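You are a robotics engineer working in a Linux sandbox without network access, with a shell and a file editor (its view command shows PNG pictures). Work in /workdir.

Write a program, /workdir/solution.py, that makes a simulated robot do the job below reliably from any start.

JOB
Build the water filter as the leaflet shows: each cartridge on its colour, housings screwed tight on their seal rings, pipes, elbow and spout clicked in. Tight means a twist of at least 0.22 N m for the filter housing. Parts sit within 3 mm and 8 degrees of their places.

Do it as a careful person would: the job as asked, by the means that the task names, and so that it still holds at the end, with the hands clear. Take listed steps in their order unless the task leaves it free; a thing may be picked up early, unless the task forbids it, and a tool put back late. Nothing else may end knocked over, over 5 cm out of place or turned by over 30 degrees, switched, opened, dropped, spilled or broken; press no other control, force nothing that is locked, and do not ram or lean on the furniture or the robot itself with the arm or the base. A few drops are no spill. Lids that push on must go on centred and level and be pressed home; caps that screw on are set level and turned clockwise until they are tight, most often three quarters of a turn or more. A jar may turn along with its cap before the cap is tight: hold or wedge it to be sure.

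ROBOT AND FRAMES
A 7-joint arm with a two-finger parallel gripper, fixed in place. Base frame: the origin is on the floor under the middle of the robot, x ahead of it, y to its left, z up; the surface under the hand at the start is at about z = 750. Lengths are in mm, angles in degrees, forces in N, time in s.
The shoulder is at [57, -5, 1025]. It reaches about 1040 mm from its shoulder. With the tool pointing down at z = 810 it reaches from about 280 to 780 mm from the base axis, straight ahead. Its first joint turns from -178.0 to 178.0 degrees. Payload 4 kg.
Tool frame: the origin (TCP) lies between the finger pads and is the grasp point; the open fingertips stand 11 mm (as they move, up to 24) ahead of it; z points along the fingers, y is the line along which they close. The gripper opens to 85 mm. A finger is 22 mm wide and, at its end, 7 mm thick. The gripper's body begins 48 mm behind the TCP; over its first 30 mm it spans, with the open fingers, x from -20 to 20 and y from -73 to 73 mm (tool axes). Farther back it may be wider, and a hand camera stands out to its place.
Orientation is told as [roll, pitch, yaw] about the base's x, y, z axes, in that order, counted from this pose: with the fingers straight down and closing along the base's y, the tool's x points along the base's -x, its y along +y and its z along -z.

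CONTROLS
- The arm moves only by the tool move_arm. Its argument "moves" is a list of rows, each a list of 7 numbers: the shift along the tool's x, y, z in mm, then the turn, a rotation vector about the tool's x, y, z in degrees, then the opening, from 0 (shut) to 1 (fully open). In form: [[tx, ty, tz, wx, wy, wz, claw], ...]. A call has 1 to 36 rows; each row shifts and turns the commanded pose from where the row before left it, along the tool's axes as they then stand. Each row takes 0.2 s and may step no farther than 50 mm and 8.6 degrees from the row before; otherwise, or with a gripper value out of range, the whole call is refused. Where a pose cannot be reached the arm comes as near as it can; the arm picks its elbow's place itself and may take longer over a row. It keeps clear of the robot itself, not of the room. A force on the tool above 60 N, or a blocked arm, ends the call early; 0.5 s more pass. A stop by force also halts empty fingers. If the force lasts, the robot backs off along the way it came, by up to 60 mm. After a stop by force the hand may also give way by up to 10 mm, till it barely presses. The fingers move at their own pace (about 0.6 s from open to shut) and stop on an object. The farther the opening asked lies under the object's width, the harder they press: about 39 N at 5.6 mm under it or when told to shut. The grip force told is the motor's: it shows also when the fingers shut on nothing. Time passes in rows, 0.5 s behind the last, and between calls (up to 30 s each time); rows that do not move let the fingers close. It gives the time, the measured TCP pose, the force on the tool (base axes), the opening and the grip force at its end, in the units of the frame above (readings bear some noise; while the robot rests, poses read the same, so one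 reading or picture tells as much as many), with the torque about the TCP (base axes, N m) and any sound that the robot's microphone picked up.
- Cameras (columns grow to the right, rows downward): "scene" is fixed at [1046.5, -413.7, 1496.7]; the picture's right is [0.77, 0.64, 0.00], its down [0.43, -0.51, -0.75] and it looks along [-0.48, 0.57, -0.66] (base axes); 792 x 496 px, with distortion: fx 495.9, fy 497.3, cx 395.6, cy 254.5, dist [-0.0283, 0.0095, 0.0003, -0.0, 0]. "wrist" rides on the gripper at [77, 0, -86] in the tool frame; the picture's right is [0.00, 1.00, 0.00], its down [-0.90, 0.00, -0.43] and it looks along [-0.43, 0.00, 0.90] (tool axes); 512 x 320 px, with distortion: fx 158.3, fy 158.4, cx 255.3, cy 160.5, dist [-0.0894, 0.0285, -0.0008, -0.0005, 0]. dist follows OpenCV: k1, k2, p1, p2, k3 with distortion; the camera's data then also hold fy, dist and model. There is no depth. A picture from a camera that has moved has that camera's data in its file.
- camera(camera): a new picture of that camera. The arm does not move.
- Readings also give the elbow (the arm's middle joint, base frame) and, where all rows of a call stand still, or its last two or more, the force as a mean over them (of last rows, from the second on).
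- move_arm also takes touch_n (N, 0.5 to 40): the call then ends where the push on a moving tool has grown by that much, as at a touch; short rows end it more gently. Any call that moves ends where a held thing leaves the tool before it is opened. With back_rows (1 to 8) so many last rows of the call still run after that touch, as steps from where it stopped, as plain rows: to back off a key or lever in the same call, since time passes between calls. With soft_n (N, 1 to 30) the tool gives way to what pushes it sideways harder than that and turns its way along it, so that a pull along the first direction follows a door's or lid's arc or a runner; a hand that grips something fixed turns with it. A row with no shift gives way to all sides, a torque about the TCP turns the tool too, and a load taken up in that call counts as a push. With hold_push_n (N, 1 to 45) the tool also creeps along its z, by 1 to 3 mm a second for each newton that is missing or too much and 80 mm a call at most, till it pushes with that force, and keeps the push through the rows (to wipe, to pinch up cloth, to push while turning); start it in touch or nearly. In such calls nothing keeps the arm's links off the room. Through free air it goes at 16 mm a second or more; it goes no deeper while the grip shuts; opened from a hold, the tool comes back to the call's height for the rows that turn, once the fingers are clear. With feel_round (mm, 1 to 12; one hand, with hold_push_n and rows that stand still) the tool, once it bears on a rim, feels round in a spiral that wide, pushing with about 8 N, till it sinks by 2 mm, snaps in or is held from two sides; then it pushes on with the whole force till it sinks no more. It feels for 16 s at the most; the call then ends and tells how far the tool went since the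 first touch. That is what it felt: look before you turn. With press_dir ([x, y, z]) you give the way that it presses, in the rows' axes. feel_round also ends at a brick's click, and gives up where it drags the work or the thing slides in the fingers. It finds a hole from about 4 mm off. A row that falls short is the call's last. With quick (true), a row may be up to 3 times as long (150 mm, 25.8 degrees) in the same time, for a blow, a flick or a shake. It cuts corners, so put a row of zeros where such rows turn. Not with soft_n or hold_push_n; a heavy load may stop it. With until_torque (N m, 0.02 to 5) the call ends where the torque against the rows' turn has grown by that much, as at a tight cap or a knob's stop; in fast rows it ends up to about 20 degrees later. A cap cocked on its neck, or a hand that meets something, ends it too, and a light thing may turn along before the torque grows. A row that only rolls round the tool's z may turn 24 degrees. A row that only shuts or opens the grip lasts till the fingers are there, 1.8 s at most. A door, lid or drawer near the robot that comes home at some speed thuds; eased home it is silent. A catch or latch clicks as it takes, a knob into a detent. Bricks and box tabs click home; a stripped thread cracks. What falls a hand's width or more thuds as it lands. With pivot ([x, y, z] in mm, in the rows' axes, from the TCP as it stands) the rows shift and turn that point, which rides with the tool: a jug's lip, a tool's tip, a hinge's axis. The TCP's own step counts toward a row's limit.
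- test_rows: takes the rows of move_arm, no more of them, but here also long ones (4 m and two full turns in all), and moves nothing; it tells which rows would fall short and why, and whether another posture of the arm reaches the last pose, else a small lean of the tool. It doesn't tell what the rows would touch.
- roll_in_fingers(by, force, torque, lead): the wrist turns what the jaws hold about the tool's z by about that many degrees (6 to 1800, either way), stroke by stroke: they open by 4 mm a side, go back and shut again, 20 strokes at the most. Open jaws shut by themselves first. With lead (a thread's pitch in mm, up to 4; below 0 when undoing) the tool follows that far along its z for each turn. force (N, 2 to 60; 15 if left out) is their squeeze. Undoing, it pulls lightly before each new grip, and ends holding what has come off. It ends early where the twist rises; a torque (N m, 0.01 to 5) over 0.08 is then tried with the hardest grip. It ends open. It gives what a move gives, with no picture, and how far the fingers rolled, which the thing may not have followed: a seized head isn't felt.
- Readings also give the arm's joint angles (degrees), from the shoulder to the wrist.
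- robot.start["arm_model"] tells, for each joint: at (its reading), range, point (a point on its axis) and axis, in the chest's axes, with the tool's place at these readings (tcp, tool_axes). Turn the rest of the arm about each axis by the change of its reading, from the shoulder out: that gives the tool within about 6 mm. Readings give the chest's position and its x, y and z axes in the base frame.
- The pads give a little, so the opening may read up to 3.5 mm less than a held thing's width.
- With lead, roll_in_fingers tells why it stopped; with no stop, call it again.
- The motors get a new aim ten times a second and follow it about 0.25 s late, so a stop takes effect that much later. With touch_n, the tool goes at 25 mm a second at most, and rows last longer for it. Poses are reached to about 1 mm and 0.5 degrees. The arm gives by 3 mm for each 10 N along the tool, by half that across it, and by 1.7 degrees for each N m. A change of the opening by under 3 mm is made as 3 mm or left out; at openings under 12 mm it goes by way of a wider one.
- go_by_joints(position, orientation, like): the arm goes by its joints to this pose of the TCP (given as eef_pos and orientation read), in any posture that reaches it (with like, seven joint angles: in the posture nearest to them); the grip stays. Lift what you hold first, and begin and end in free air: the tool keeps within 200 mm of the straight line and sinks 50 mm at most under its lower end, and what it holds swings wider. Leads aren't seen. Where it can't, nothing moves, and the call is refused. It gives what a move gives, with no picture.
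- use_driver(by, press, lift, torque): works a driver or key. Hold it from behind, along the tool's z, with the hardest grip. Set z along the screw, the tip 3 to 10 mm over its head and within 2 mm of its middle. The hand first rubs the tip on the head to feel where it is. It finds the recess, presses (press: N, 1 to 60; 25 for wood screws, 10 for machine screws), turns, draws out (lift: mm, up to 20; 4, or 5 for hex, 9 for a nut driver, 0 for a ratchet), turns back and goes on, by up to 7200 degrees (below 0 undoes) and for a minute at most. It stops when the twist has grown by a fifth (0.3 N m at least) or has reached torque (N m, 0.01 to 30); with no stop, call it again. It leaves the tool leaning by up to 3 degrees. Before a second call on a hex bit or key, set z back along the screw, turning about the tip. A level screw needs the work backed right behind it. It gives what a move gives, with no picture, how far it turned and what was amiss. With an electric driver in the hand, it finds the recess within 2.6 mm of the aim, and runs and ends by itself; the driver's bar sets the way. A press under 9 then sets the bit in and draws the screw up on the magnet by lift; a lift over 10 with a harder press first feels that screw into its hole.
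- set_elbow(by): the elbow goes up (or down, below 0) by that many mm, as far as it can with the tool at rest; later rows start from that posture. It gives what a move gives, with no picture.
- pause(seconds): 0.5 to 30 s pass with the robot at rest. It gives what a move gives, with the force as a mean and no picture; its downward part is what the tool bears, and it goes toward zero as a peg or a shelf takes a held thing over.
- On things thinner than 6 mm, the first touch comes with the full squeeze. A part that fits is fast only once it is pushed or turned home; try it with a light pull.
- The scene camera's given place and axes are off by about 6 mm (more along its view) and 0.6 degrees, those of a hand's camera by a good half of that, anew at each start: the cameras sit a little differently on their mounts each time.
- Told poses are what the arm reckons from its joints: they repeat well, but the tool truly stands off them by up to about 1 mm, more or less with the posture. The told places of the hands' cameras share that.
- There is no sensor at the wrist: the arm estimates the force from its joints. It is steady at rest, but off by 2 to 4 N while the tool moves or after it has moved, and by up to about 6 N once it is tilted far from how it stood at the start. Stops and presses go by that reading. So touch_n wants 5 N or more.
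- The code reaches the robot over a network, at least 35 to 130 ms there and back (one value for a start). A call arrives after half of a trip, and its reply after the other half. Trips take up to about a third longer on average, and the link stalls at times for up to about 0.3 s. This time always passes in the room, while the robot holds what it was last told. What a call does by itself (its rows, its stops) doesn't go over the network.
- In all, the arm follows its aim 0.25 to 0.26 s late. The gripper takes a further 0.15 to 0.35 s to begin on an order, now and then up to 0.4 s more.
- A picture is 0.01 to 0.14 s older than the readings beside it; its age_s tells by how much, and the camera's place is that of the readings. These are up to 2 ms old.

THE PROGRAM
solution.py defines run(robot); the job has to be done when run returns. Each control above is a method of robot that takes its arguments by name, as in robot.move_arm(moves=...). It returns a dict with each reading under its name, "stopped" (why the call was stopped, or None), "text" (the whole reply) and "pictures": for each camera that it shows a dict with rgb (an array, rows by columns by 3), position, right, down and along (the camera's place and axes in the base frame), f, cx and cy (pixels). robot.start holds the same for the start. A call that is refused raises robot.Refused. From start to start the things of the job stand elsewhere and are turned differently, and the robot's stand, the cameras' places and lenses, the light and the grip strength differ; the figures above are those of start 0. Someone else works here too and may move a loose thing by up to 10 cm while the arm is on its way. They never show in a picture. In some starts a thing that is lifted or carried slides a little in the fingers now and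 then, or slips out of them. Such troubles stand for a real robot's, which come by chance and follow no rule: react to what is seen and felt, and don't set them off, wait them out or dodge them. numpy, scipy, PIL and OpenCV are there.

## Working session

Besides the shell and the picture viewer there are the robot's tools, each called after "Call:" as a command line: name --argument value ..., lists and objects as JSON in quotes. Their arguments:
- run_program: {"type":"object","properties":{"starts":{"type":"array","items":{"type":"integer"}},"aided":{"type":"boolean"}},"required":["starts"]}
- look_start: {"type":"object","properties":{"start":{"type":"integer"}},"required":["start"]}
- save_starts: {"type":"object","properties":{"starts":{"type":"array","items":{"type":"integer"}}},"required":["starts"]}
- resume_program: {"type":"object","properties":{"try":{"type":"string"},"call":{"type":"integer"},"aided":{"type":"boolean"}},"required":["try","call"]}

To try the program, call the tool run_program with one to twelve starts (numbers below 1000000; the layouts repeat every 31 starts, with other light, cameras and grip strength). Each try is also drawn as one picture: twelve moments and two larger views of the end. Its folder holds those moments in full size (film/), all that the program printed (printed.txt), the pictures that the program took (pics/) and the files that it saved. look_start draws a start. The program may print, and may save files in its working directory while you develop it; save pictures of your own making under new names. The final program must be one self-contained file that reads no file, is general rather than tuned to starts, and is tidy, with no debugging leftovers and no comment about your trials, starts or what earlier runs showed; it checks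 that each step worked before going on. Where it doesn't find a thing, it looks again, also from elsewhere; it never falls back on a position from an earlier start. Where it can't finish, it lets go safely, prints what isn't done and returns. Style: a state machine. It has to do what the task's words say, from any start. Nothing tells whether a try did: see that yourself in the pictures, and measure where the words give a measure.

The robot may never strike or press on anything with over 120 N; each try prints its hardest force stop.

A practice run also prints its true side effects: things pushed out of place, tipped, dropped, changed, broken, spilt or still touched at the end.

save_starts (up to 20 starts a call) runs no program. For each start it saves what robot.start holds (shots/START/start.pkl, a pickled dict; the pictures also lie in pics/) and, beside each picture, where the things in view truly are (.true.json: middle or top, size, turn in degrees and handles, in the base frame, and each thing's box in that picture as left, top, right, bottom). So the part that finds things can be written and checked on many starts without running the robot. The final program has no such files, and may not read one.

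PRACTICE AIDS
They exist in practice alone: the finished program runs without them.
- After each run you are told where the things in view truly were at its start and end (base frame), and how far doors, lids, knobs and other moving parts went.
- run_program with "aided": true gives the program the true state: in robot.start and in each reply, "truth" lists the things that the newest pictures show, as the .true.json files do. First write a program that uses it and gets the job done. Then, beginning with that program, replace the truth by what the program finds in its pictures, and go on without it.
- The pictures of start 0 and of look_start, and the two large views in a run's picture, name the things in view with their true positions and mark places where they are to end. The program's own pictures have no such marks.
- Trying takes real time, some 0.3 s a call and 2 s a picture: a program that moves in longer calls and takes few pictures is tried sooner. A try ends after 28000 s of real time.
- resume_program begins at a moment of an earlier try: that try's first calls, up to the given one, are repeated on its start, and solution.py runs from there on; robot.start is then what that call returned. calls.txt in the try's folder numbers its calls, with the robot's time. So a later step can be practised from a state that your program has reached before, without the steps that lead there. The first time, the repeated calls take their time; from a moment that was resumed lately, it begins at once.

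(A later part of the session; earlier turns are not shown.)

```bash
cd /workdir && cat src/h_scene.py src/j_move.py
```

```text
# ---------------------------------------------------------------------------------------------- the scene

SURE, LIKELY, DOUBTFUL, FAINT = 0.62, 0.48, 0.35, 0.25  # shares of a part's edges that must be found in the pictures


@dataclass(eq=False)
class Thing:
    kind: Kind
    pose: np.ndarray
    mounted: bool = False

    @property
    def middle(self):
        return apply(self.pose, self.kind.shape.middle)

    @property
    def skin(self):
        return apply(self.pose, self.kind.shape.skin)

    @property
    def pieces(self):
        return [apply(self.pose, piece) for piece in self.kind.shape.pieces]


def on_tray(T):
    """The level pose on the tray's floor that is nearest to T."""
    return shift(*T[:2, 3], TRAY_Z) @ turn(Z, bearing(T[:3, 0]))


def base_pattern():
    ports = np.array([(*port.start[:2], TRAY_Z + SOCKET_TOP - 4) for port in PORTS if port.colour == BLUE])
    return [Marks(outline(*BASE_HALF - 9, TRAY_Z + DECK, 35), WHITE, True),
            Marks(outline(*BASE_HALF + 12, TRAY_Z + DECK, 35), WHITE, False),
            Marks(ports, WHITE, False), Marks(ports * [1, -1.25, 1], WHITE, True)]


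def tray_pattern():
    return [Marks(outline(*TRAY_HALF - inset, TRAY_Z, 45), SLATE, inset > 0) for inset in (-12, -5, 9)]


def stand_pattern():
    def circles(radii):
        return np.array([stand.end + TRAY_Z * Z + radius * heading(angle)
                         for stand, radius in zip(STANDS, radii) for angle in range(0, 360, 60)])

    return [Marks(circles(stand.bore - 2.5 for stand in STANDS), SHADE, True, 2),
            Marks(circles((stand.bore + stand.radius) / 2 for stand in STANDS), SHADE, False)]


def leaflet_pattern():
    def border(inset):
        xs, zs = np.linspace(-1, 1, 15) * (LEAFLET_HALF - inset), np.linspace(30, 150, 6)
        points = np.vstack([lattice(xs, [0], [inset]), lattice(xs[[0, -1]], [0], zs)])
        return apply(shift(0, 0, TABLE_Z) @ LEAFLET_LEAN, points)

    return [Marks(border(8), WHITE, True), Marks(border(-8), WHITE, False)]


class Scene:
    """Where everything is, as far as it has been seen."""

    def __init__(self):
        self.base = self.tray = self.leaflet = None
        self.things = []
        self.ground = np.zeros((0, 3))  # places where the tray or the table has been seen
        self.snags = []  # poses at which the hand failed to get hold of a part, or to move it

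    def loose(self, kind):
        return [thing for thing in self.things if thing.kind is kind and not thing.mounted]

    def missing(self, kind):
        return kind.count - sum(thing.kind is kind for thing in self.things)

    def mistrust(self, tool):
        """The cost of going to a pose like one at which the hand has failed."""
        return 3.0 * sum(np.linalg.norm(untwist(inverse(snag) @ tool)) < 25 for snag in self.snags)

    def fixtures(self):
        """Convex pieces of everything but the parts and the tray."""
        pieces = [] if self.base is None else [apply(self.base, piece) for piece in BASE.pieces]
        if self.leaflet is not None:
            pieces += [apply(self.leaflet, LEAFLET), apply(self.leaflet, LEAFLET_STAND)]
        return pieces

    def obstacles(self, *without):
        pieces = self.fixtures() + [thing.skin for thing in self.things if thing not in without]
        return np.vstack(pieces + ([] if self.tray is None else [apply(self.tray, TRAY.skin)]) + [np.zeros((0, 3))])

    def floor(self, points):
        """The height of the tray or the table under points."""
        if self.tray is None:
            return np.full(np.shape(points)[:-1], TRAY_Z)
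        inside = (np.abs(apply(inverse(self.tray), points)[..., :2]) < TRAY_HALF + 3).all(-1)
        return np.where(inside, TRAY_Z, TABLE_Z)

    def over_base(self, point, margin=0.0):
        return (np.abs(apply(inverse(self.base), point)[:2]) < BASE_HALF + margin).all()

    def unhidden(self, views, point, *without):
        """The views less what other parts in front of a point, the base's ports and the spout's holder hide."""
        def in_front(thing, view):
            eye = view.pose[:3, 3]
            return np.linalg.norm(thing.skin - eye, axis=1).min() < np.linalg.norm(point - eye)

        others = [thing for thing in self.things if thing not in without]
        screens = [(BASE, self.base)] if self.over_base(point, 30) else []
        screens += [(TRAY, self.tray)] if np.linalg.norm(apply(inverse(self.tray), point)[:2] - HOLDER) < 40 else []
        return [view.without([piece for thing in others if in_front(thing, view) for piece in thing.pieces], screens) for view in views]

    def locate_base(self, views, centre, half):
        """Search for the base; returns how well it fits."""
        guesses = Evidence(views, centre, half, 5.0).search(base_pattern(), range(0, 360, 5), 2, apart=60)
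        poses = [shift(0, 0, TRAY_Z) @ guess.pose @ flip for guess in guesses for flip in turns(2)]
        fits = [fit_pose(BASE, guess, views, [12, 12, 0.5, 0.1, 0.1, 4]) for guess in poses]
        return max(fits, key=lambda fit: fit.support)

    def locate_surroundings(self, views):
        evidence = Evidence(views, self.base[:3, 3], 560, 4.0)
        rough = evidence.search(tray_pattern(), range(0, 180, 3))[0].pose
        facing = bearing(rough[:3, 0]) + 180 * (rough[:2, 1] @ rough[:2, 3] < 0)
        guess = Evidence(views, rough[:3, 3], 440, 2.0).search(tray_pattern() + stand_pattern(), facing + np.arange(-2, 2.1, 0.5))[0]
        self.tray = shift(0, 0, TRAY_Z) @ guess.pose
        clear = [view.without([apply(self.base, BASE.skin)]) for view in views]
        guess = Evidence(clear, self.tray[:3, 3], 680, 4.0).search(leaflet_pattern(), bearing(self.tray[:3, 0]) + np.arange(-40, 41, 2))[0]
        self.leaflet = shift(0, 0, TABLE_Z) @ guess.pose if guess.score > 0.25 else None

    def neck_colours(self, views):
        """The kinds of cartridge in the order of the necks, by the colours of the necks' floors."""
        def match(kind, at):
            points = apply(self.base @ shift(*at, DECK), [12 * heading(angle) for angle in range(0, 360, 30)])[None]
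            shown = [(view.sample(view.match[kind.shape.colour[0]], view.project(points)), view.shows(view.project(points))) for view in views]
            return sum((value * seen).sum() for value, seen in shown)

        return max(permutations(CARTRIDGES), key=lambda kinds: sum(match(kind, at) for kind, at in zip(kinds, NECKS)))

    def map_ground(self, views):
        """Note the places on and beside the tray where there is a surface to put things on."""
        places = apply(self.tray, lattice(np.arange(-500, 501, 20), np.arange(-130, 251, 20), [0]))
        evidence = Evidence(views, self.tray[:3, 3], 640, 5.0)
        seen = cv2.blur(evidence.layer(GROUND, round(TRAY_Z / evidence.LEVEL)), (19, 19))
        i, j = np.rint((places[:, :2] - evidence.corner) / evidence.step).astype(int).T
        places[:, 2] = self.floor(places)
        self.ground = places[(places[:, 2] == TRAY_Z) | (seen[i, j] > 0.75)]

    def move_base(self, new):
        for thing in self.things:
            if thing.mounted:
                thing.pose = new @ inverse(self.base) @ thing.pose
        self.base = new

    def refit_base(self, views, hidden=()):
        """Fit the base anew, looking past the parts on and round it."""
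        hidden = list(hidden) + [piece for thing in self.things for piece in thing.pieces if piece[:, 2].max() > TRAY_Z + DECK]
        return fit_pose(BASE, on_tray(self.base), [view.without(hidden) for view in views], [1.5, 1.5, 0.4, 0.15, 0.15, 0.6])

    def refit(self, thing, views, slack=(3, 3, 2, 6, 6, 6), reaches=FAR, same=None, frame=None):
        views = self.unhidden(best_views(views, thing.skin[::7], 4), thing.middle, thing, same)
        if not views:
            return Fit(thing.pose, 0.0, 0.0, 0)
        return fit_pose(thing.kind.shape, thing.pose, views, slack, reaches, frame)

    def settled(self, T):
        """The pose of the lying spout, lowered: its underside mirrors the ground, so it seems to lie higher than it does."""
        feet = apply(T, SPOUT_FEET[:, :3])
        heights = feet[:, 2] - SPOUT_FEET[:, 3] - self.floor(feet)
        lowered = feet - np.outer(np.minimum(np.minimum(heights, 0.7 * heights), (3, 2, 2)), Z)
        rotation = Rotation.align_vectors(lowered - lowered.mean(0), feet - feet.mean(0))[0]
        return pose(rotation.as_matrix(), lowered.mean(0)) @ shift(-feet.mean(0)) @ T

    def measure(self, thing, views, square=True):
        """Fit a loose part anew; if it rests on a known surface, that sets its height."""
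        fit = self.refit(thing, views)
        shape, T = thing.kind.shape, thing.kind.squared(fit.pose) if square else fit.pose
        if thing.kind is SPOUTS and T[2, 2] < 0.7:
            return fit._replace(pose=self.settled(T))
        fit = fit._replace(pose=T)
        for rest in thing.kind.rests:
            up = T[:3, :3] @ rest.orientation[2, :3]
            if angle_between(up, Z) < 3.5:
                T = about(apply(T, shape.middle), aligning(up, Z)) @ T
        skin = apply(T, shape.skin)
        height = (skin[:, 2] - self.floor(skin)).min()
        excess = min((height - level for level in ((0, RAIL_TOP) if thing.kind is RINGS else (0,))), key=abs)
        if abs(excess) < 4:
            resting_fit = self.refit(Thing(thing.kind, raised(T, -excess)), views, (3, 3, 0.1, 0.2, 0.2, 4), (3, 2, 2), thing)
            if resting_fit.support > fit.support - 0.12:
                return resting_fit._replace(support=max(fit.support, resting_fit.support))
        return fit

    def plausible(self, thing):
        """A part neither floats nor passes through another."""
        skin = thing.skin
        height = (skin[:, 2] - self.floor(skin)).min()
        others = np.vstack([apply(self.base, BASE.skin)] + [other.skin for other in self.things if other is not thing])
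        gap = thing.kind.shape.gap(thing.pose, others)
        return height > -6 and gap > -4 and (height < 14 or gap < 5)

    def search(self, kind, views, centre, half, on_deck=False, slant=0):
        """Fits of a kind of part, lying flat or at a slant, at the places where its colours show."""
        floor, around = (TRAY_Z + DECK, WHITE) if on_deck else (TRAY_Z - 1, GROUND)
        known = [piece for thing in self.things for piece in thing.pieces] + ([] if on_deck else self.fixtures())
        evidence = Evidence([view.without(known) for view in views], centre, half, unseen={around: 0.5})
        guesses = []
        for rest in kind.rests:
            for axis in (0, 90, 180, 270) if slant and rest.period > 1 else (0,):
                orientation = turn(heading(axis), slant) @ rest.orientation
                placed = resting(kind.shape, orientation, floor + (RAIL_TOP if kind is RINGS and not slant else 0))
                yaws = np.arange(0, 360 if slant else rest.period, 10 if kind.shape.reach > 60 else 15)
                found = evidence.search(pattern_of(kind.shape, placed, around), yaws, self.missing(kind) + 4)
                guesses += [guess._replace(pose=guess.pose @ placed) for guess in found
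                            if guess.score > 0.08 and np.hypot(*guess.pose[:2, 3]) < 1080]
        guesses = sorted(guesses, key=lambda guess: -guess.score)[:20]
        return [self.refit(Thing(kind, guess.pose), views, (4, 4, 4, 10, 10, 8)) for guess in guesses]

    def adopt(self, kind, fits, least):
        """Take the best of the fits for the parts of the kind that are missing."""
        for fit in sorted(fits, key=lambda each: -each.proof):
            thing = Thing(kind, fit.pose)
            twice = any(np.linalg.norm(thing.middle - other.middle) < 8 for other in self.loose(kind))
            if fit.proof > least and fit.sought > 35 and self.missing(kind) and not twice and self.plausible(thing):
                self.things.append(thing)

    def search_holder(self, views):
        """Add the spout if it stands in its holder, where it mirrors the ground and is hard to see."""
        poses = [self.tray @ shift(*HOLDER, 0) @ turn(Z, yaw) for yaw in range(0, 360, 20)]
        fit = max((self.refit(Thing(SPOUTS, T), views, (1.5, 1.5, 0.2, 1.5, 1.5, 10), frame=T) for T in poses), key=lambda each: each.support)
        if fit.support > 0.27 and fit.sought > 70:
            self.things.append(Thing(SPOUTS, fit.pose))

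    def find_missing(self, views, centre, half, kinds=KINDS, slants=(0, 12, 24, 40, 60), least=LIKELY):
        """Search on the tray and the table and then on the base: for parts that lie flat, then for those that lean."""
        fits = {kind: [] for kind in kinds}
        for slant, on_deck, kind in product(slants, (False, True), kinds):
            if self.missing(kind):
                fits[kind] += self.search(kind, views, *((self.base[:3, 3], 180) if on_deck else (centre, half)), on_deck, slant)
                self.adopt(kind, fits[kind], LIKELY)
            if kind is SPOUTS and self.missing(kind) and not slant and not on_deck:
                self.search_holder(views)
        for kind in kinds:
            self.adopt(kind, fits[kind], least)


# ---------------------------------------------------------------------------------------------- moving about


class Mover:
    """Takes the hand, and the part that it holds, from place to place and looks at things."""

    def __init__(self, arm, eye, scene):
        self.arm, self.eye, self.scene = arm, eye, scene
        self.carried = self.load = None

    def room(self):
        return Room(self.scene, self.arm.kinematics, self.carried)

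    def holds(self):
        return self.load is not None and self.arm.width > max(SHUT, self.load.width - 6)

    def require(self, arrived):
        if self.load and not self.holds():
            raise Trouble(f'the {self.carried.kind.name} slipped out of the fingers')
        if not arrived:
            raise Trouble(f'a move ended early: {self.arm.stopped or "out of reach"}')

    def travel(self, target):
        """Rise, swing over at the travelling height and come down to the target."""
        arm, room = self.arm, self.room()
        step = 25.0 if self.load else 40.0
        high, end = (room.overhead(T, arm.width, self.load) for T in (arm.tool, target))
        solved = arm.kinematics.solve(end)
        if solved is None:
            raise Trouble('the place is out of reach')
        if np.linalg.norm(high[:3, 3] - arm.tool[:3, 3]) > 3:
            self.require(arm.move(high, step) or np.linalg.norm(arm.force) < 15)
        count = int(max(np.abs(solved[0] - arm.joints).max() / 6.5, np.linalg.norm(end[:3, 3] - arm.tool[:3, 3]) / step)) + 1
        shares = np.linspace(0, 1, count + 1)[:, None]
        path = arm.kinematics.forward(arm.joints + shares * (solved[0] - arm.joints))
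        offset = untwist(inverse(path[0]) @ arm.tool)
        path = [room.overhead(T @ twist(offset * (1 - share)), arm.width, self.load) for T, share in zip(path[1:-1], shares[1:])]
        if not arm.follow(path + [end]):
            self.require(np.linalg.norm(arm.force) < 15)
            self.require(arm.move(room.overhead(raised(arm.tool, 50), arm.width, self.load), step) or np.linalg.norm(arm.force) < 15)
            self.require(arm.go_by_joints(room.overhead(raised(end, 50), arm.width, self.load), solved[0]))
            self.require(arm.move(end, step))
        if end[2, 3] > target[2, 3] + 0.5:
            self.require(arm.move(target, 15, touch_n=15))
        self.require(True)

    def viewpoint(self, point, height, aside=0.0, azimuth=0.0, leans=(0, 15, 30, 45)):
        """A tool pose whose camera looks down on a point, from a little to its side; as near to that as the arm can."""
        kinematics, radial, room = self.arm.kinematics, bearing(point), self.room()
        for outward, share in product((0, 60, 120), (1, 0.75, 0.5, 0)):
            facing, tools = radial + share * azimuth, []
            for lean in leans:
                tool = pointing((0, 0, 0), facing, lean)
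                camera = point + height * (Z - np.tan(np.radians(lean - 8)) * heading(facing))
                camera += aside * heading(radial + 90) + outward * heading(radial)
                tools.append(shift(camera - (tool @ self.eye.mount)[:3, 3]) @ tool)
            for tool in sorted(tools, key=lambda T: max(kinematics.stretch(T), kinematics.span - 10)):
                tool = room.overhead(tool, self.arm.width, self.load)
                if kinematics.solve(tool) is not None:
                    return tool
        raise Trouble('the place cannot be looked at')

    def look_at(self, point, height=240.0, **options):
        self.travel(self.viewpoint(point, height, **options))
        return self.eye.look()

    def close_on(self, thing, grasp, tool, thinnest=np.inf):
        """Come at a part along the fingers and close them on it; `thinnest` admits a grip on a thinner stretch of it."""
        arm = self.arm
        self.require(arm.move(backed(tool, 14), 16, touch_n=15))
        self.require(arm.move(tool, 7, rest=1, touch_n=9) or np.linalg.norm((arm.tool - tool)[:3, 3]) < 1.5)
        arm.set_opening(0)
        arm.follow([arm.aim], rest=1)
        if not min(grasp.width, thinnest) - 4.5 < arm.width < grasp.width + 4:
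            closed = arm.width
            arm.set_opening(grasp.opening)
            raise Trouble(f'the fingers closed to {closed:.0f} mm, not on the {thing.kind.name}')
        held = inverse(arm.tool) @ thing.pose
        self.carried, self.load = thing, Load(thing.kind.shape, shift(0, -(held @ grasp.pose)[1, 3], 0) @ held, arm.width)

    def lift(self, height):
        """Lift the part straight up; tells whether it came free, and stops pulling if it holds fast."""
        arm, free = self.arm, self.arm.force
        stuck = not arm.rise(height, step=5, touch_n=11) and arm.force[2] < free[2] - 5
        self.require(True)
        if stuck:
            arm.unload(free)
        return not stuck

    def let_go(self):
        """Open the fingers as far as there is room, and draw them back."""
        arm, room, thing = self.arm, self.room(), self.carried
        skin = apply(self.load.pose, self.load.shape.skin)
        way = [arm.tool, *straight(arm.tool, backed(arm.tool, STAND_OFF), 15)]

        def clear(width):
            own = min(box_distance(finger_boxes(width), skin + [0, 0, back]).min() for back in range(0, int(STAND_OFF), 6))
            return min(own - 2, *(room.hand_gap(T, width) for T in way), 3.0)

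        thing.pose = arm.tool @ self.load.pose
        self.carried = self.load = None
        arm.set_opening(max((min(arm.width + play, FULL_WIDTH) for play in (20, 15, 10)), key=clear))
        self.require(arm.move(backed(arm.tool, STAND_OFF), 12))
```

```bash
cd /workdir && cat src/i_plan.py
```

```text
# ---------------------------------------------------------------------------------------------- planning

SAFE_Z = TRAY_Z + 145  # the hand and its load travel above this height, and so above every loose part
STAND_OFF = 45.0       # the hand comes at a grasp along its fingers from this far
REGRASP = 3.0          # the cost of putting a part down and taking one anew
WOBBLE = 9.0           # the cost of plugging the spout in by its thin pipe, which turns in the fingers
DETOUR = 16.0          # the cost taken for the rest of a way that is not worked out yet

Load = namedtuple('Load', 'shape pose width')  # pose: the part in the tool frame
Place = namedtuple('Place', 'pose rise seat', defaults=[20.0, False])  # rise: how far the way up from it must be free
Hold = namedtuple('Hold', 'cost twin')
Route = namedtuple('Route', 'cost place')
Stroke = namedtuple('Stroke', 'cost grasp tools')
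Transfer = namedtuple('Transfer', 'cost thing grasp twin place')
NO_HOLD, NO_ROUTE, NO_TRANSFER = Hold(np.inf, None), Route(np.inf, None), Transfer(np.inf, None, None, None, None)


class Room:
    """The free space round the hand and its load."""

    def __init__(self, scene, kinematics, *without):
        self.scene, self.kinematics = scene, kinematics
        self.points = scene.obstacles(*without)

    def hand_gap(self, tool, width):
        """How much room the hand has to spare; negative if it is too near to something."""
        boxes = hand_boxes(width)
        corners = apply(tool, box_corners(boxes))
        gaps = (corners[..., 2] - self.scene.floor(corners)).min(1)
        if (gaps > BOX_MARGINS).all():
            near = apply(inverse(tool), self.points[self.points[:, 2] > corners[..., 2].min() - HORIZON])
            near = near[((near > boxes[:, 0].min(0) - HORIZON) & (near < boxes[:, 1].max(0) + HORIZON)).all(1)]
            gaps = np.minimum(gaps, box_distance(boxes, near))
        return min((gaps - BOX_MARGINS).min(), HORIZON)

    def above(self, tool, width, load=None, extra=0.0):
        """The pose raised to the travelling height, and drawn in if it is then out of reach."""
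        points = box_corners(hand_boxes(width)).reshape(-1, 3)
        if load:
            points = np.vstack([points, apply(load.pose, load.shape.skin[::5])])
        return self.kinematics.within_reach(raised(tool, max(0.0, SAFE_Z - apply(tool, points)[:, 2].min()) + extra))

    def overhead(self, tool, width, load=None):
        """The same, but raised further where something tall is near."""
        for extra in range(0, 240, 15):
            high = self.above(tool, width, load, extra)
            if self.hand_gap(high, width) > 10 and not (load and load.shape.gap(high @ load.pose, self.points) < 8):
                return high
        raise Trouble('there is no free way')

    def access(self, shape, tool, grasp, rise):
        """The cost of taking or leaving a part with the tool there: open along the fingers, and upward with the part."""
        gap = self.hand_gap(tool, grasp.opening)
        if gap < -grasp.leeway:
            return np.inf
        back, lifted = backed(tool, STAND_OFF), raised(tool, rise)
        high_back, high = self.above(back, grasp.opening), self.above(lifted, grasp.width)
        if self.kinematics.solve(high_back, back, tool, lifted, high) is None:
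            return np.inf
        way_in = [tool] + straight(tool, back, 23) + straight(back, raised(high_back, 40), 30)
        own = np.vstack([apply(inverse(T) @ tool @ inverse(grasp.pose), shape.skin[::3]) for T in way_in])
        if (box_distance(hand_boxes(grasp.opening), own[own[:, 2] < fingertip(grasp.opening)]) < OWN_MARGINS).any():
            return np.inf
        for T in straight(tool, back, 23) + straight(back, high_back) + straight(tool, lifted, 35) + straight(lifted, high):
            gap = min(gap, self.hand_gap(T, grasp.opening))
            if gap < -grasp.leeway:
                return np.inf
        return 1.5 * float(ramp(gap, 4, 0)) + 4 * max(-gap, 0.0)

    def hold(self, kind, place, grasp, twins=None):
        """The cheapest of the twin ways to hold a part at a place by a grasp; one that swivels fits its seat any way round."""
        options, twins = [], [(twin, 0.0) for twin in twins or kind.twins]
        if place.seat and kind.swivels:
            twins += [(turn(Z, yaw), REGRASP + abs(yaw) / 120) for yaw in range(-165, 181, 15) if yaw]
        for twin, extra in twins:
            tool = place.pose @ twin @ grasp.pose
            stretch = self.kinematics.stretch(np.array([tool, raised(tool, place.rise)])).max()
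            lean = angle_between(tool[:3, 2], -Z)
            joints = self.kinematics.solve(tool) if lean < 70 and stretch < self.kinematics.span else None
            if joints is not None:
                strain = ramp(stretch, self.kinematics.span - 25, self.kinematics.span) + abs(joints[0, 2]) / 60
                strain += self.scene.mistrust(tool)
                options.append(Hold(extra + (lean / 45) ** 2 + 0.7 * (joints[0, 6] / 160) ** 2 + strain, twin))
        best = NO_HOLD
        for cost, twin in sorted(options, key=lambda option: option.cost):
            if cost < best.cost:
                cost += self.access(kind.shape, place.pose @ twin @ grasp.pose, grasp, place.rise)
                best = Hold(cost, twin) if cost < best.cost else best
        return best

    def nudges(self, point, radius):
        """Tool poses with the closed fingertips at a point on a rod's axis, from the lowest and steepest onward."""
        tools = [pointing(point + rise * Z, bearing(point) + side, lean) @ shift(11 * np.sign(lean), 0, -fingertip(0))
                 for rise, lean, side in product((-5, 0, 0.4 * radius), (0, 20, 35, 50), (0, 35, -35, 70, -70))]
        return [tool for tool in tools if self.kinematics.solve(tool) is not None and self.hand_gap(tool, 0) > 0]

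    def sweep(self, thing, tool, way, length):
        """Both ends of a level stroke through a tool pose that pushes a part along; None if there is no room for it."""
        starts = (shift(-back * way) @ tool for back in range(12, 50, 4))
        start = next((T for T in starts if box_distance(hand_boxes(0), apply(inverse(T), thing.skin)).min() > 3), None)
        if start is None:
            return None
        end, grasp = shift((length + 4) * way) @ start, Grasp(inverse(thing.pose) @ start, 0, 0, 0)
        path = [start, *straight(start, end, 10), backed(end, STAND_OFF)]
        free = self.kinematics.solve(start, end) is not None and all(self.hand_gap(T, 0) > 0 for T in path)
        return (start, end) if free and self.access(thing.kind.shape, start, grasp, 0.0) < np.inf else None

    def free_spots(self, kind, count, away_from=None):
        """The roomiest places, well apart, where a part can be put down."""
        spots = self.scene.ground
        spots = spots[(np.abs(np.hypot(*spots[:, :2].T) - 540) < 180)]
        if away_from is not None:
            spots = spots[np.linalg.norm(spots[:, :2] - away_from[:2], axis=1) > 190]
        tall = self.points[self.points[:, 2] > TRAY_Z + 12]
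        room = np.minimum(KDTree(tall[:, :2]).query(spots[:, :2])[0], 140)
        flat = KDTree(self.points[:, :2]).query(spots[:, :2])[0]
        room = np.where(flat > min(kind.shape.reach + 6, 45), room + 0.2 * np.minimum(flat, 80), 0)
        chosen = []
        while len(chosen) < count and room.size and room.max() > 50:
            chosen.append(spots[room.argmax()])
            room[np.linalg.norm(spots - chosen[-1], axis=1) < 90] = 0
        return chosen

    def parking_places(self, kind, T, count, away_from=None):
        """Places to put down a part that is now turned like T: each as it will come to rest, and as it is held now.

        A round part that lies can also be stood up; one that stands on a single stem must be laid down.
        """
        rest = kind.nearest_rest(T)
        if kind.swivels and rest.orientation is UPRIGHT:
            ways = [[turn(Z, yaw) @ other.orientation] for other in kind.rests if other is not rest for yaw in range(0, 360, 45)]
        else:
            as_held = rest.orientation @ aligning(T[2, :3], rest.orientation[2, :3])
            ways = [[turn(Z, yaw) @ rest.orientation, turn(Z, yaw) @ as_held] for yaw in np.arange(0, rest.period, 45)]
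        if kind.round and rest.orientation is not UPRIGHT:
            ways.append([UPRIGHT])
        stops = [[Place(shift(*spot[:2], 0) @ resting(kind.shape, orientation, spot[2] + 2 * k)) for k, orientation in enumerate(way)]
                 for spot, way in product(self.free_spots(kind, count, away_from), ways)]
        return [stop for stop in stops if kind.shape.gap(stop[0].pose, self.points) > 4]


class Planner:
    """Chooses the next transfer that brings a part nearer to its goal: directly, by way of a new grasp, or after
    another part has been moved out of the way."""

    def __init__(self, scene, kinematics):
        self.scene, self.kinematics = scene, kinematics
        self.failed = []  # (kind, grasp) of picks that went wrong

    def room(self, *without):
        return Room(self.scene, self.kinematics, *without)

    def doubt(self, kind, grasp):
        return 2.5 * sum(kind is other and np.abs(untwist(inverse(bad.pose) @ grasp.pose)).max() < 8 for other, bad in self.failed)

    def lift(self, thing):
        """How far a part goes straight up to come free of what it stands in or over."""
        if thing.kind is HOUSINGS and self.scene.over_base(thing.middle) and thing.pose[2, 2] > 0.9:
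            return max(TRAY_Z + DECK + 105 - thing.pose[2, 3], 20.0)
        return 40.0 if thing.kind is SPOUTS else 20.0

    def starts(self, thing, grasps, *without):
        """How each grasp can take the part where it is."""
        room, place = self.room(thing, *without), Place(thing.pose, self.lift(thing))
        return [room.hold(thing.kind, place, grasp) for grasp in grasps]

    def ease(self, thing, *without):
        grasps = thing.kind.grasps
        return min(hold.cost + grasp.cost for grasp, hold in zip(grasps, self.starts(thing, grasps, *without)))

    def cheapest(self, thing, grasps, starts, routes):
        options = [Transfer(hold.cost + grasp.cost + route.cost + self.doubt(thing.kind, grasp), thing, grasp, hold.twin, route.place)
                   for grasp, hold, route in zip(grasps, starts, routes) if np.isfinite(hold.cost + route.cost)]
        return min(options, key=lambda transfer: transfer.cost, default=NO_TRANSFER)

    @staticmethod
    def route(room, kind, place, grasp, onward=0.0):
        cost, twin = room.hold(kind, place, grasp)
        return NO_ROUTE if twin is None else Route(cost + onward, place._replace(pose=place.pose @ twin))

    def by_way_of(self, room, kind, grasps, routes, stops, usable, limit=np.inf):
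        """The routes, bettered for the usable grasps by leaving the part at a stop and taking it anew.

        A stop lists the place where the part comes to rest, then any others at which it may be let go for that.
        """
        better = list(routes)
        takers = sorted(zip(kind.grasps, routes), key=lambda pair: pair[0].cost + pair[1].cost)
        for stop in stops:
            onward = limit
            for grasp, route in takers:
                if grasp.cost + route.cost < onward:
                    onward = min(onward, room.hold(kind, stop[0], grasp).cost + grasp.cost + route.cost)
            for i, (k, place) in product(usable, enumerate(stop)):
                if onward + REGRASP + k < better[i].cost:
                    better[i] = min(better[i], self.route(room, kind, place, grasps[i], onward + REGRASP + k), key=lambda r: r.cost)
        return better

    def aside(self, thing, away_from, effort=PLAIN):
        """The transfer that takes a part to a free spot."""
        room, grasps = self.room(thing), thing.kind.grasps_for(thing.pose, effort)
        starts = self.starts(thing, grasps)
        usable = [i for i, hold in enumerate(starts) if hold.twin is not None]
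        stops = room.parking_places(thing.kind, thing.pose, 2, away_from)
        routes = self.by_way_of(room, thing.kind, grasps, [NO_ROUTE] * len(grasps), stops, usable, 0.0)
        return self.cheapest(thing, grasps, starts, routes)

    def neighbours(self, thing, point):
        """The other loose parts, from the nearest to a point onward."""
        return sorted((other for other in self.scene.things if other is not thing and not other.mounted),
                      key=lambda other: np.linalg.norm(other.middle[:2] - point[:2]))

    def plan(self, thing, goal):
        transfers = (self.plan_with(thing, goal, effort) for effort in (PLAIN, SKEWED, CRAMPED))
        return next((transfer for transfer in transfers if transfer is not NO_TRANSFER), NO_TRANSFER)

    def plan_with(self, thing, goal, effort):
        kind, room, grasps = thing.kind, self.room(thing), thing.kind.grasps_for(thing.pose, effort)
        routes = [self.route(room, kind, goal, grasp, WOBBLE * (kind is SPOUTS and grasp.width < 12)) for grasp in kind.grasps]
        routes += [NO_ROUTE] * (len(grasps) - len(routes))
        for other, height in product(self.neighbours(thing, goal.pose[:3, 3]), np.linspace(0, goal.rise, 3)):
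            gap = kind.shape.distance(apply(inverse(raised(goal.pose, height)), other.skin)).min()
            if gap < (120 if all(route is NO_ROUTE for route in routes) else 1):
                return self.aside(other, goal.pose[:3, 3], effort)
        starts = self.starts(thing, grasps)
        best = self.cheapest(thing, grasps, starts, routes)
        if best.cost > (REGRASP + 2) * (2 if kind.swivels else 1):
            usable = [i for i, hold in enumerate(starts) if hold.twin is not None]
            parked = self.by_way_of(room, kind, grasps, routes, room.parking_places(kind, thing.pose, 3), usable, DETOUR)
            best = self.cheapest(thing, grasps, starts, parked)
        return self.after_clearing(thing, grasps, routes, best)

    def push(self, thing, home, pushes, twins=None):
        """The best way to press a part home, and the tool's pose once it is there."""
        room = self.room(thing)
        options = [(room.hold(thing.kind, Place(home), push, twins), push) for push in pushes]
        hold, push = min(options, key=lambda option: option[0].cost + option[1].cost)
        if hold.twin is None:
            raise Trouble(f'the {thing.kind.name} cannot be pressed')
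        return push, home @ hold.twin @ push.pose

    def swivel(self, thing, angle):
        """The grasp, and the tool's poses, that turn a seated part by as much of an angle as one stroke can."""
        room, best = self.room(thing), Stroke(np.inf, None, None)
        for grasp, whole in product(thing.kind.grasps_for(thing.pose, SKEWED), (angle, angle - 360 * np.sign(angle))):
            cost = grasp.cost + abs(whole) / 120
            if cost < best.cost:
                cost += room.hold(thing.kind, Place(thing.pose, 0.0), grasp).cost
            if cost < best.cost:
                tools = [thing.pose @ turn(Z, part) @ grasp.pose for part in np.linspace(0, whole, 2 + int(abs(whole) / 6))]
                free = list(takewhile(lambda T: self.kinematics.solve(tools[0], T) is not None and room.hand_gap(T, grasp.width) > 0, tools))
                while len(free) > 1 and np.isinf(room.access(thing.kind.shape, free[-1], grasp, 0.0)):
                    free.pop()
                left = abs(whole) * (len(tools) - len(free)) / (len(tools) - 1)
                cost += (left > 0) * (REGRASP + left / 15)
                best = Stroke(cost, grasp, free) if len(free) > 1 and cost < best.cost else best
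        if best.grasp is None:
            raise Trouble(f'the {thing.kind.name} cannot be turned')
        return best

    def shove(self, thing):
        """The ends of the stroke that is likely to push a part to where it is easiest to take; None if there is none."""
        kind, room, best = thing.kind, self.room(thing), Stroke(np.inf, None, None)
        tall, ground = KDTree(room.points[room.points[:, 2] > TRAY_Z + 12, :2]), KDTree(self.scene.ground[:, :2])
        for point, radius in kind.shape.knots():
            point = apply(thing.pose, point)
            lever, tools = point - thing.middle, room.nudges(point, radius)
            for way, length in product(map(heading, range(0, 360, 30)), (25, 50, 75)):
                angle = np.degrees(np.cross(lever, length * way)[2] / (lever @ lever + (0.6 * kind.shape.reach) ** 2))
                pushed = shift(length * way) @ about(point, turn(Z, angle)) @ thing.pose
                after = Thing(kind, kind.lying(pushed, self.scene.floor(point + length * way)))
                gaps = np.minimum(tall.query(after.skin[:, :2])[0], HORIZON)
                cost = length / 40 + 12 * (gaps < 4).mean() - gaps.min() / 10 + max(np.hypot(*after.middle[:2]) - 750, 0) / 25
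                if abs(angle) < 50 and cost < best.cost and ground.query(after.middle[:2])[0] < 25:
                    ends = next(filter(None, (room.sweep(thing, tool, way, length) for tool in tools)), None)
                    cost += min(self.ease(after, thing), DETOUR) + self.scene.mistrust(ends[0]) if ends else np.inf
                    best = Stroke(cost, None, ends) if cost < best.cost else best
        return best.tools

    def after_clearing(self, thing, grasps, routes, best):
        """The first move of a cheaper plan that takes neighbours out of the way, if there is one."""
        if best.cost < REGRASP:
            return best
        near, routes = self.neighbours(thing, thing.middle)[:4], [route._replace(cost=min(route.cost, DETOUR)) for route in routes]

        def cost_without(*group):
            return self.cheapest(thing, grasps, self.starts(thing, grasps, *group), routes).cost

        ideal, plain = cost_without(*near), cost_without()
        for group in (group for size in (1, 2, 3) for group in combinations(near, size)):
            if ideal + REGRASP * len(group) < min(best.cost, plain):
                cost = cost_without(*group) + REGRASP * (len(group) - 1)
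                if cost + REGRASP < min(best.cost, plain):
                    clearing = min((self.aside(other, thing.middle) for other in group), key=lambda transfer: transfer.cost)
                    best = min(best, clearing._replace(cost=cost + clearing.cost), key=lambda transfer: transfer.cost)
        return best
```

```bash
cd /workdir && sed -n 1,330p src/k_machine.py
```

```text
# ---------------------------------------------------------------------------------------------- the job

LIGHT_PUSH, SPOUT_PUSH, HELD_PUSH, FIRM_PUSH = 9.0, 10.5, 24.0, 36.0
TIGHT, TIGHT_ENOUGH = 0.4, 0.3  # N m; the twist that a housing is screwed to, and the least that counts
PITCH, STROKE_STEP = 3.0, 7.5
CAP_WIDTH, CAP_GRIP = 33.8, 114.0  # the height of the fingertips on the cap leaves the housing's dome free
MOST_TROUBLES, MOST_TRANSFERS = 8, 14

# Heights of a part's foot over the base's: where it ends, where the hand takes it, where it counts as entered and where
# it meets its seat; its free way above; and how it is held out. A ring is held out with its far side dipped.
Seating = namedtuple('Seating', 'home release entered rim rise poise', defaults=[UPRIGHT])
PLUGGED = Seating(38.3, 38.3, 45.0, SOCKET_TOP, 27.0)
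SLIPPED_ON = Seating(DECK, NECK_TOP + 0.5, NECK_TOP + 3.5, NECK_TOP + 3, 20.0, about((*RING_WALL, 0), turn(Y, -3)) @ shift(-0.4, 0, 0))
LOWERED_IN = Seating(DECK, DECK, DECK + 7, NECK_TOP, 35.0)
SCREWED_ON = Seating(40.5, 49.6, 51.4, NECK_TOP, 98.0)
Step = namedtuple('Step', 'kind at seating')
Origin = namedtuple('Origin', 'pose tool')  # where a part was taken, and how the hand stood

# Where a part is tried if it does not go in: along and across the line of sight.
RETRY_OFFSETS = ((0, 0), (2.2, 0), (-2.2, 0), (1.1, 1.9), (-1.1, -1.9), (4.4, 0), (-4.4, 0), (-1.1, 1.9), (1.1, -1.9), (6.6, 0), (-6.6, 0))

# The slack of a part's pose in the fingers, and the slides (along x, along z, about y) from which it is sought.
# A picture tells little of how far the shiny spout is from the camera, or of how a cartridge leans over its neck.
HELD = {kind: (0.8, 0.4, 0.8, 0.5, 0.5, 3.0) if kind in CARTRIDGES else (0.8, 0.4, 0.8, 1.5, 2.2, 3.0) for kind in KINDS}
HELD[SPOUTS] = (0.1, 0.4, 0.1, 1.5, 0.1, 3.0)
FALLEN, SLID, LEANING = (0.4, 0.4, 4, 0.3, 0.3, 0.3), (6, 1, 6, 5, 15, 5), (0.4, 0.4, 1, 3, 3, 10)
SLIDES = ((0, 0, 0), (5, 0, 0), (-5, 0, 0), (0, 5, 0), (0, 10, 0), (0, 0, 12), (0, 0, -12), (0, 0, 25), (0, 0, -25))


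class State(Enum):
    FIND_KIT = auto()
    SURVEY = auto()
    NEXT_STEP = auto()
    LOCATE = auto()
    PLAN = auto()
    SHOVE = auto()
    PICK = auto()
    CARRY = auto()
    SEAT = auto()
    SET_DOWN = auto()
    CHECK = auto()
    PRESS = auto()
    FLATTEN = auto()
    WIPE = auto()
    SWIVEL = auto()
    SCREW = auto()
    INSPECT = auto()
    RECOVER = auto()
    GIVE_UP = auto()
    END = auto()


class Builder:
    """The state machine: each state is the method of its name and returns the next state."""

    def __init__(self, robot):
        self.robot = robot
        self.arm, self.scene = Arm(robot), Scene()
        self.eye = Eye(self.arm)
        self.mover = Mover(self.arm, self.eye, self.scene)
        self.planner = Planner(self.scene, self.arm.kinematics)
        self.steps, self.done = None, []  # the steps that are left, and (step, part) for those that are done
        self.part = self.transfer = self.origin = self.grip = self.stroke_ends = None
        self.views = []
        self.troubles = self.transfers = self.inspections = 0
        self.pressed = False

    def run(self):
        state = State.FIND_KIT
        while state is not State.END:
            try:
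                state = getattr(self, state.name.lower())()
            except (Trouble, self.robot.Refused) as trouble:
                print(f'{state.name}: {trouble}')
                self.troubles += 1
                state = State.END if state is State.GIVE_UP else State.GIVE_UP if self.troubles > MOST_TROUBLES else State.RECOVER

    @property
    def step(self):
        return self.steps[0]

    def seat_pose(self, step, height):
        return self.scene.base @ shift(*step.at, height)

    def offset(self, step, T):
        """How far a part's pose is from its place: a shift and a rotation vector."""
        home = self.seat_pose(step, step.seating.home)
        return min((untwist(inverse(home) @ T @ twin) for twin in step.kind.twins), key=lambda miss: np.linalg.norm(miss[3:]))

    def entered(self, step, T):
        """Whether a part with this pose stands in its seat, home or not."""
        miss, lean = self.offset(step, T), angle_between(T[:3, 2], Z)
        if step.kind is RINGS:
            return np.hypot(*miss[:2]) < 4 and lean < 30 and miss[2] + DECK < NECK_TOP + 4
        low = step.kind.swivels or miss[2] + step.seating.home < step.seating.entered + 3.5  # a single stem cannot rest on the rim
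        return np.hypot(*miss[:2]) < 4 and lean < 14 and low

    def count_attempt(self, weight=1):
        self.transfers += weight
        if self.transfers > MOST_TRANSFERS:
            self.troubles = MOST_TROUBLES
            raise Trouble(f'the {self.step.kind.name} has been tried too often')

    # ------------------------------------------------------------------ finding things

    def find_kit(self):
        """Find the base, set the hand camera right by it, and read the order of the cartridges off its necks."""
        arm, scene, mover = self.arm, self.scene, self.mover
        scene.tray, scene.leaflet, self.eye.whites = None, None, []
        overview = View(self.robot.camera(camera='scene')['pictures']['scene'], [])
        fit = scene.locate_base([overview], (450, 0), 750)
        radial = bearing(fit.pose[:3, 3] if fit.support > LIKELY else arm.tool[:3, 3])
        high = pointing(430 * heading(radial) + 1100 * Z, radial)
        mover.require(arm.go_by_joints(high, arm.kinematics.solve(high)[0]))
        views = [self.eye.look()]
        if fit.support < LIKELY or self.troubles:
            for side in (-50, 50, 0):
                mover.travel(turn(Z, side) @ high)
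                views.append(self.eye.look())
            fit = scene.locate_base(views, (450, 0), 750)
        scene.base = fit.pose
        scene.locate_surroundings(views + [overview])
        if scene.floor(scene.base[:3, 3]) != TRAY_Z:
            raise Trouble('the tray is not found')
        deck = apply(scene.base, (0, 0, DECK))
        self.views = [mover.look_at(deck, 225, azimuth=azimuth, leans=leans)
                      for azimuth, leans in ((115, [0]), (0, [0]), (0, [35, 25, 15]), (-110, [0]), (-110, [-20]))]
        scene.base = scene.locate_base(self.views, deck, 120).pose
        self.views += self.sweep()
        scene.base = self.eye.calibrate(self.views, on_tray(scene.base))
        if scene.refit_base(self.views[:5]).support < SURE:
            raise Trouble('the base is not found')
        scene.locate_surroundings(self.views)
        scene.map_ground(self.views)
        self.steps = ([Step(PIPES, at, PLUGGED) for at in PIPE_SEATS] + [Step(ELBOWS, INLET, PLUGGED)]
                      + [Step(RINGS, at, SLIPPED_ON) for at in NECKS]
                      + [Step(kind, at, LOWERED_IN) for kind, at in zip(scene.neck_colours(self.views[:5]), NECKS)]
                      + [Step(HOUSINGS, at, SCREWED_ON) for at in NECKS] + [Step(SPOUTS, OUTLET, PLUGGED)])
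        self.find_parts()
        return State.NEXT_STEP

    def sweep(self, xs=(-340, -170, 0, 170, 340), ys=(-80, 90), height=300):
        """Views of the tray from a grid of places above it."""
        places = [(x, y, 0) for k, x in enumerate(xs) for y in ys[::(-1) ** k]]
        return [self.mover.look_at(apply(self.scene.tray, place), height) for place in places]

    def find_parts(self):
        """Find the parts that are not yet mounted, from further places if need be; one may already stand in its seat."""
        scene, self.part = self.scene, None
        known = [thing for thing in scene.things if not thing.mounted and not scene.over_base(thing.middle)]
        fits = [scene.measure(thing, self.views) for thing in known]
        scene.things = ([thing for thing in scene.things if thing.mounted]
                        + [Thing(thing.kind, fit.pose) for thing, fit in zip(known, fits) if fit.proof > DOUBTFUL])
        if self.transfers and scene.missing(self.step.kind):
            self.search_seat(self.step)
        scene.find_missing(self.views, scene.tray[:3, 3], 600, slants=[0])
        if any(scene.missing(kind) for kind in KINDS):
            self.views += self.sweep((480, 255, 85, -85, -255, -480), (-150, 0, 200), 250)
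            scene.find_missing(self.views, scene.tray[:3, 3], 600, least=DOUBTFUL if self.troubles < 3 else FAINT)

    def search_seat(self, step):
        views = self.look_at_seat(step)
        fit = max((self.seen_at_seat(step, Thing(step.kind, self.seat_pose(step, DECK) @ turn(Z, yaw)), views)
                   for yaw in range(0, 360 if step.kind.swivels else 1, 30)), key=lambda each: each.support)
        if fit.support > (0.42 if step.kind is SPOUTS else LIKELY):
            self.scene.things.append(Thing(step.kind, fit.pose))

    def survey(self):
        """Find the base and the loose parts anew; look from further places if one is missing."""
        scene = self.scene
        self.arm.set_opening(FULL_WIDTH)
        self.views = self.sweep()
        fit = scene.refit_base(self.views)
        if fit.support < LIKELY:
            fit = max(fit, scene.locate_base(self.views, scene.tray[:3, 3], 500), key=lambda each: each.support)
        scene.move_base(fit.pose)
        self.find_parts()
        if self.steps and not scene.loose(self.step.kind):
            self.troubles += 2
            raise Trouble(f'no {self.step.kind.name} is found')
        return State.NEXT_STEP

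    def next_step(self):
        if not self.steps:
            return State.INSPECT
        loose = self.scene.loose(self.step.kind)
        if not loose:
            return State.SURVEY
        home = self.seat_pose(self.step, 0)[:2, 3]
        at_seat = [thing for thing in loose if np.linalg.norm(thing.pose[:2, 3] - home) < 25]
        self.part = min(at_seat or loose, key=self.planner.ease)
        return State.CHECK if self.entered(self.step, self.part.pose) else State.LOCATE

    def locate(self):
        """Measure the step's part closely, and see whether the parts round it are still where they were."""
        scene, part = self.scene, self.part
        self.arm.set_opening(FULL_WIDTH)
        centre = part.middle
        self.views = [self.mover.look_at(np.r_[centre[:2], TRAY_Z], aside=aside, height=250) for aside in (80, -80)]
        lost = []
        for thing in [thing for thing in scene.things if not thing.mounted and np.linalg.norm(thing.middle - centre) < 260]:
            fit = scene.measure(thing, self.views)
            if fit.support > LIKELY:
                thing.pose = fit.pose
            elif thing is part or (fit.support < 0.25 and fit.sought > 40):
                lost.append(thing)
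        scene.things = [thing for thing in scene.things if thing not in lost]
        for thing in lost:
            scene.find_missing(self.views, thing.middle, 170, [thing.kind], least=DOUBTFUL if thing is part else LIKELY)
        if any(scene.missing(thing.kind) for thing in lost):
            raise Trouble(f'a {lost[0].kind.name} is no longer where it was')
        self.part = min(scene.loose(part.kind), key=lambda thing: np.linalg.norm(thing.middle - centre))
        return State.PLAN if np.linalg.norm(self.part.middle - centre) < 40 else State.NEXT_STEP

    # ------------------------------------------------------------------ moving a part

    def plan(self):
        self.count_attempt()
        seating = self.step.seating
        self.transfer = self.planner.plan(self.part, Place(self.seat_pose(self.step, seating.release), seating.rise, True))
        hopeless = self.transfer is NO_TRANSFER or (self.scene.snags and self.transfer.grasp.leeway)
        self.stroke_ends = self.planner.shove(self.part) if hopeless else None
        if self.transfer is NO_TRANSFER and not self.stroke_ends:
            raise Trouble(f'the {self.step.kind.name} cannot be taken')
        return State.SHOVE if self.stroke_ends else State.PICK

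    def shove(self):
        """Push a part that the fingers cannot get round a little way along."""
        arm, (start, end) = self.arm, self.stroke_ends
        arm.set_opening(0)
        self.mover.travel(backed(start, STAND_OFF))
        self.mover.require(arm.move(start, 8, touch_n=9))
        arm.move(end, 5, touch_n=10)
        blocked = np.linalg.norm((arm.tool - start)[:3, 3]) < 15
        arm.move(shift(4 * unit((start - end)[:3, 3])) @ arm.tool)
        self.mover.require(arm.move(backed(arm.tool, STAND_OFF), 12))
        self.scene.snags = self.scene.snags + [start] if blocked else []
        return State.LOCATE

    def pick(self):
        """Look once more from just before the part, then take it and lift it."""
        arm, scene, mover = self.arm, self.scene, self.mover
        _, thing, grasp, twin, place = self.transfer
        arm.set_opening(grasp.opening)
        planned = thing.pose @ twin @ grasp.pose
        mover.travel(backed(planned, STAND_OFF))
        view = self.eye.look()
        fit = scene.measure(thing, self.views + [view], square=False)
        near = scene.refit(Thing(thing.kind, fit.pose), [view], (0.7, 0.7, 0.5, 1, 1, 1), (3, 2), thing)
        if near.support < 0.33 and near.sought > 15:
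            self.troubles += 1
            return State.LOCATE
        thing.pose = fit.pose @ twin
        tool = thing.pose @ grasp.pose
        if self.planner.room(thing).hand_gap(tool, grasp.opening) < -1 - grasp.leeway:
            self.views.append(view)
            return State.PLAN
        try:
            mover.close_on(thing, grasp, tool, 11 if thing.kind is SPOUTS and not place.seat else np.inf)
            self.origin = Origin(thing.pose, tool)
            if not mover.lift(self.planner.lift(thing)):
                raise Trouble(f'the {thing.kind.name} holds fast')
        except Trouble:
            self.planner.failed.append((thing.kind, grasp))
            scene.snags.append(tool)
            raise
        self.grip, self.pressed, arm.sounds = mover.load.pose, False, ''
        return State.CARRY

    def unconfused(self, view):
        """The view less the necks if a plain cartridge is held, as its outline is lost against a floor of its colour."""
        plain = self.mover.load.shape in (SEDIMENT, CARBON)
        return view.without([apply(self.scene.base, piece) for piece in NECK_PIECES]) if plain else view

    def fit_load(self, view, grip, slack=None, **options):
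        kind, pads = self.mover.carried.kind, view.tool @ shift(0, 0, fingertip(view.width) - 6)
        return fit_pose(kind.shape, view.tool @ grip, [self.unconfused(view)], slack or HELD[kind], frame=pads, **options)

    def kept_grip(self, view, grip, certainty):
        """The fit of the part if it still sits as in `grip`; one that strays far from that has no support."""
        fit = self.fit_load(view, grip, reaches=NEAR)
        strayed = np.linalg.norm((fit.pose - view.tool @ grip)[:3, 3]) > 3.5 / certainty ** 2
        return fit._replace(support=0.0) if strayed else fit

    def slid_grip(self, view):
        """The best fit of the part if it has slid in the fingers: most likely straight down, else by turning."""
        guess, shiny = view.tool @ self.grip, self.mover.carried.kind is SPOUTS
        fits = [self.fit_load(view, self.grip, reaches=NEAR)]
        if not shiny or angle_between(guess[:3, 2], Z) < 45:
            fits += [fit_pose(self.mover.load.shape, raised(guess, -drop), [self.unconfused(view)], FALLEN, NEAR) for drop in (6, 12, 18, 26)]
        if not shiny:
            turned = [self.fit_load(view, self.grip, SLID, nudge=np.array([x, 0, z, 0, tilt, 0])) for x, z, tilt in SLIDES]
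            fits += [fit._replace(support=fit.support - 0.15) for fit in turned]
        return max(fits, key=lambda each: each.support)

    def examine_load(self, certainty=0.8):
        """Measure how the part sits in the fingers; a small change is believed if the picture supports it that well.

        A slide must show again from higher up, before another background.
        """
        mover, view = self.mover, self.eye.look()
        mover.require(True)
        fit = self.kept_grip(view, self.grip, certainty)
        slid = self.slid_grip(view) if fit.support < 0.8 else fit
        if slid.support > max(fit.support + 0.15, SURE):
            grip = inverse(view.tool) @ slid.pose
            mover.lift(30)
            view = self.eye.look()
            fit, again = (self.kept_grip(view, each, certainty) for each in (self.grip, grip))
            if again.support > max(fit.support + 0.1, SURE):
                fit, self.grip = again, inverse(view.tool) @ again.pose
                mover.load = mover.load._replace(pose=self.grip)
        if fit.support > certainty:
            mover.load = mover.load._replace(pose=inverse(view.tool) @ fit.pose)
        mover.carried.pose = view.tool @ mover.load.pose
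        return view

    def goal_tool(self):
        place = self.transfer.place
        return place.pose @ (self.step.seating.poise if place.seat else UPRIGHT) @ inverse(self.mover.load.pose)

    def align(self, height, offset=(0, 0)):
        """Look at the part and the base together, and bring the part over its seat at a height above its goal."""
        scene, place = self.scene, self.transfer.place
        fit = scene.refit_base([self.examine_load()])
        if fit.support < 0.22 and fit.sought > 25:
            raise Trouble('the base is no longer where it was')
        if fit.support > LIKELY:
            self.transfer = self.transfer._replace(place=place._replace(pose=fit.pose @ inverse(scene.base) @ place.pose))
            scene.move_base(fit.pose)
```

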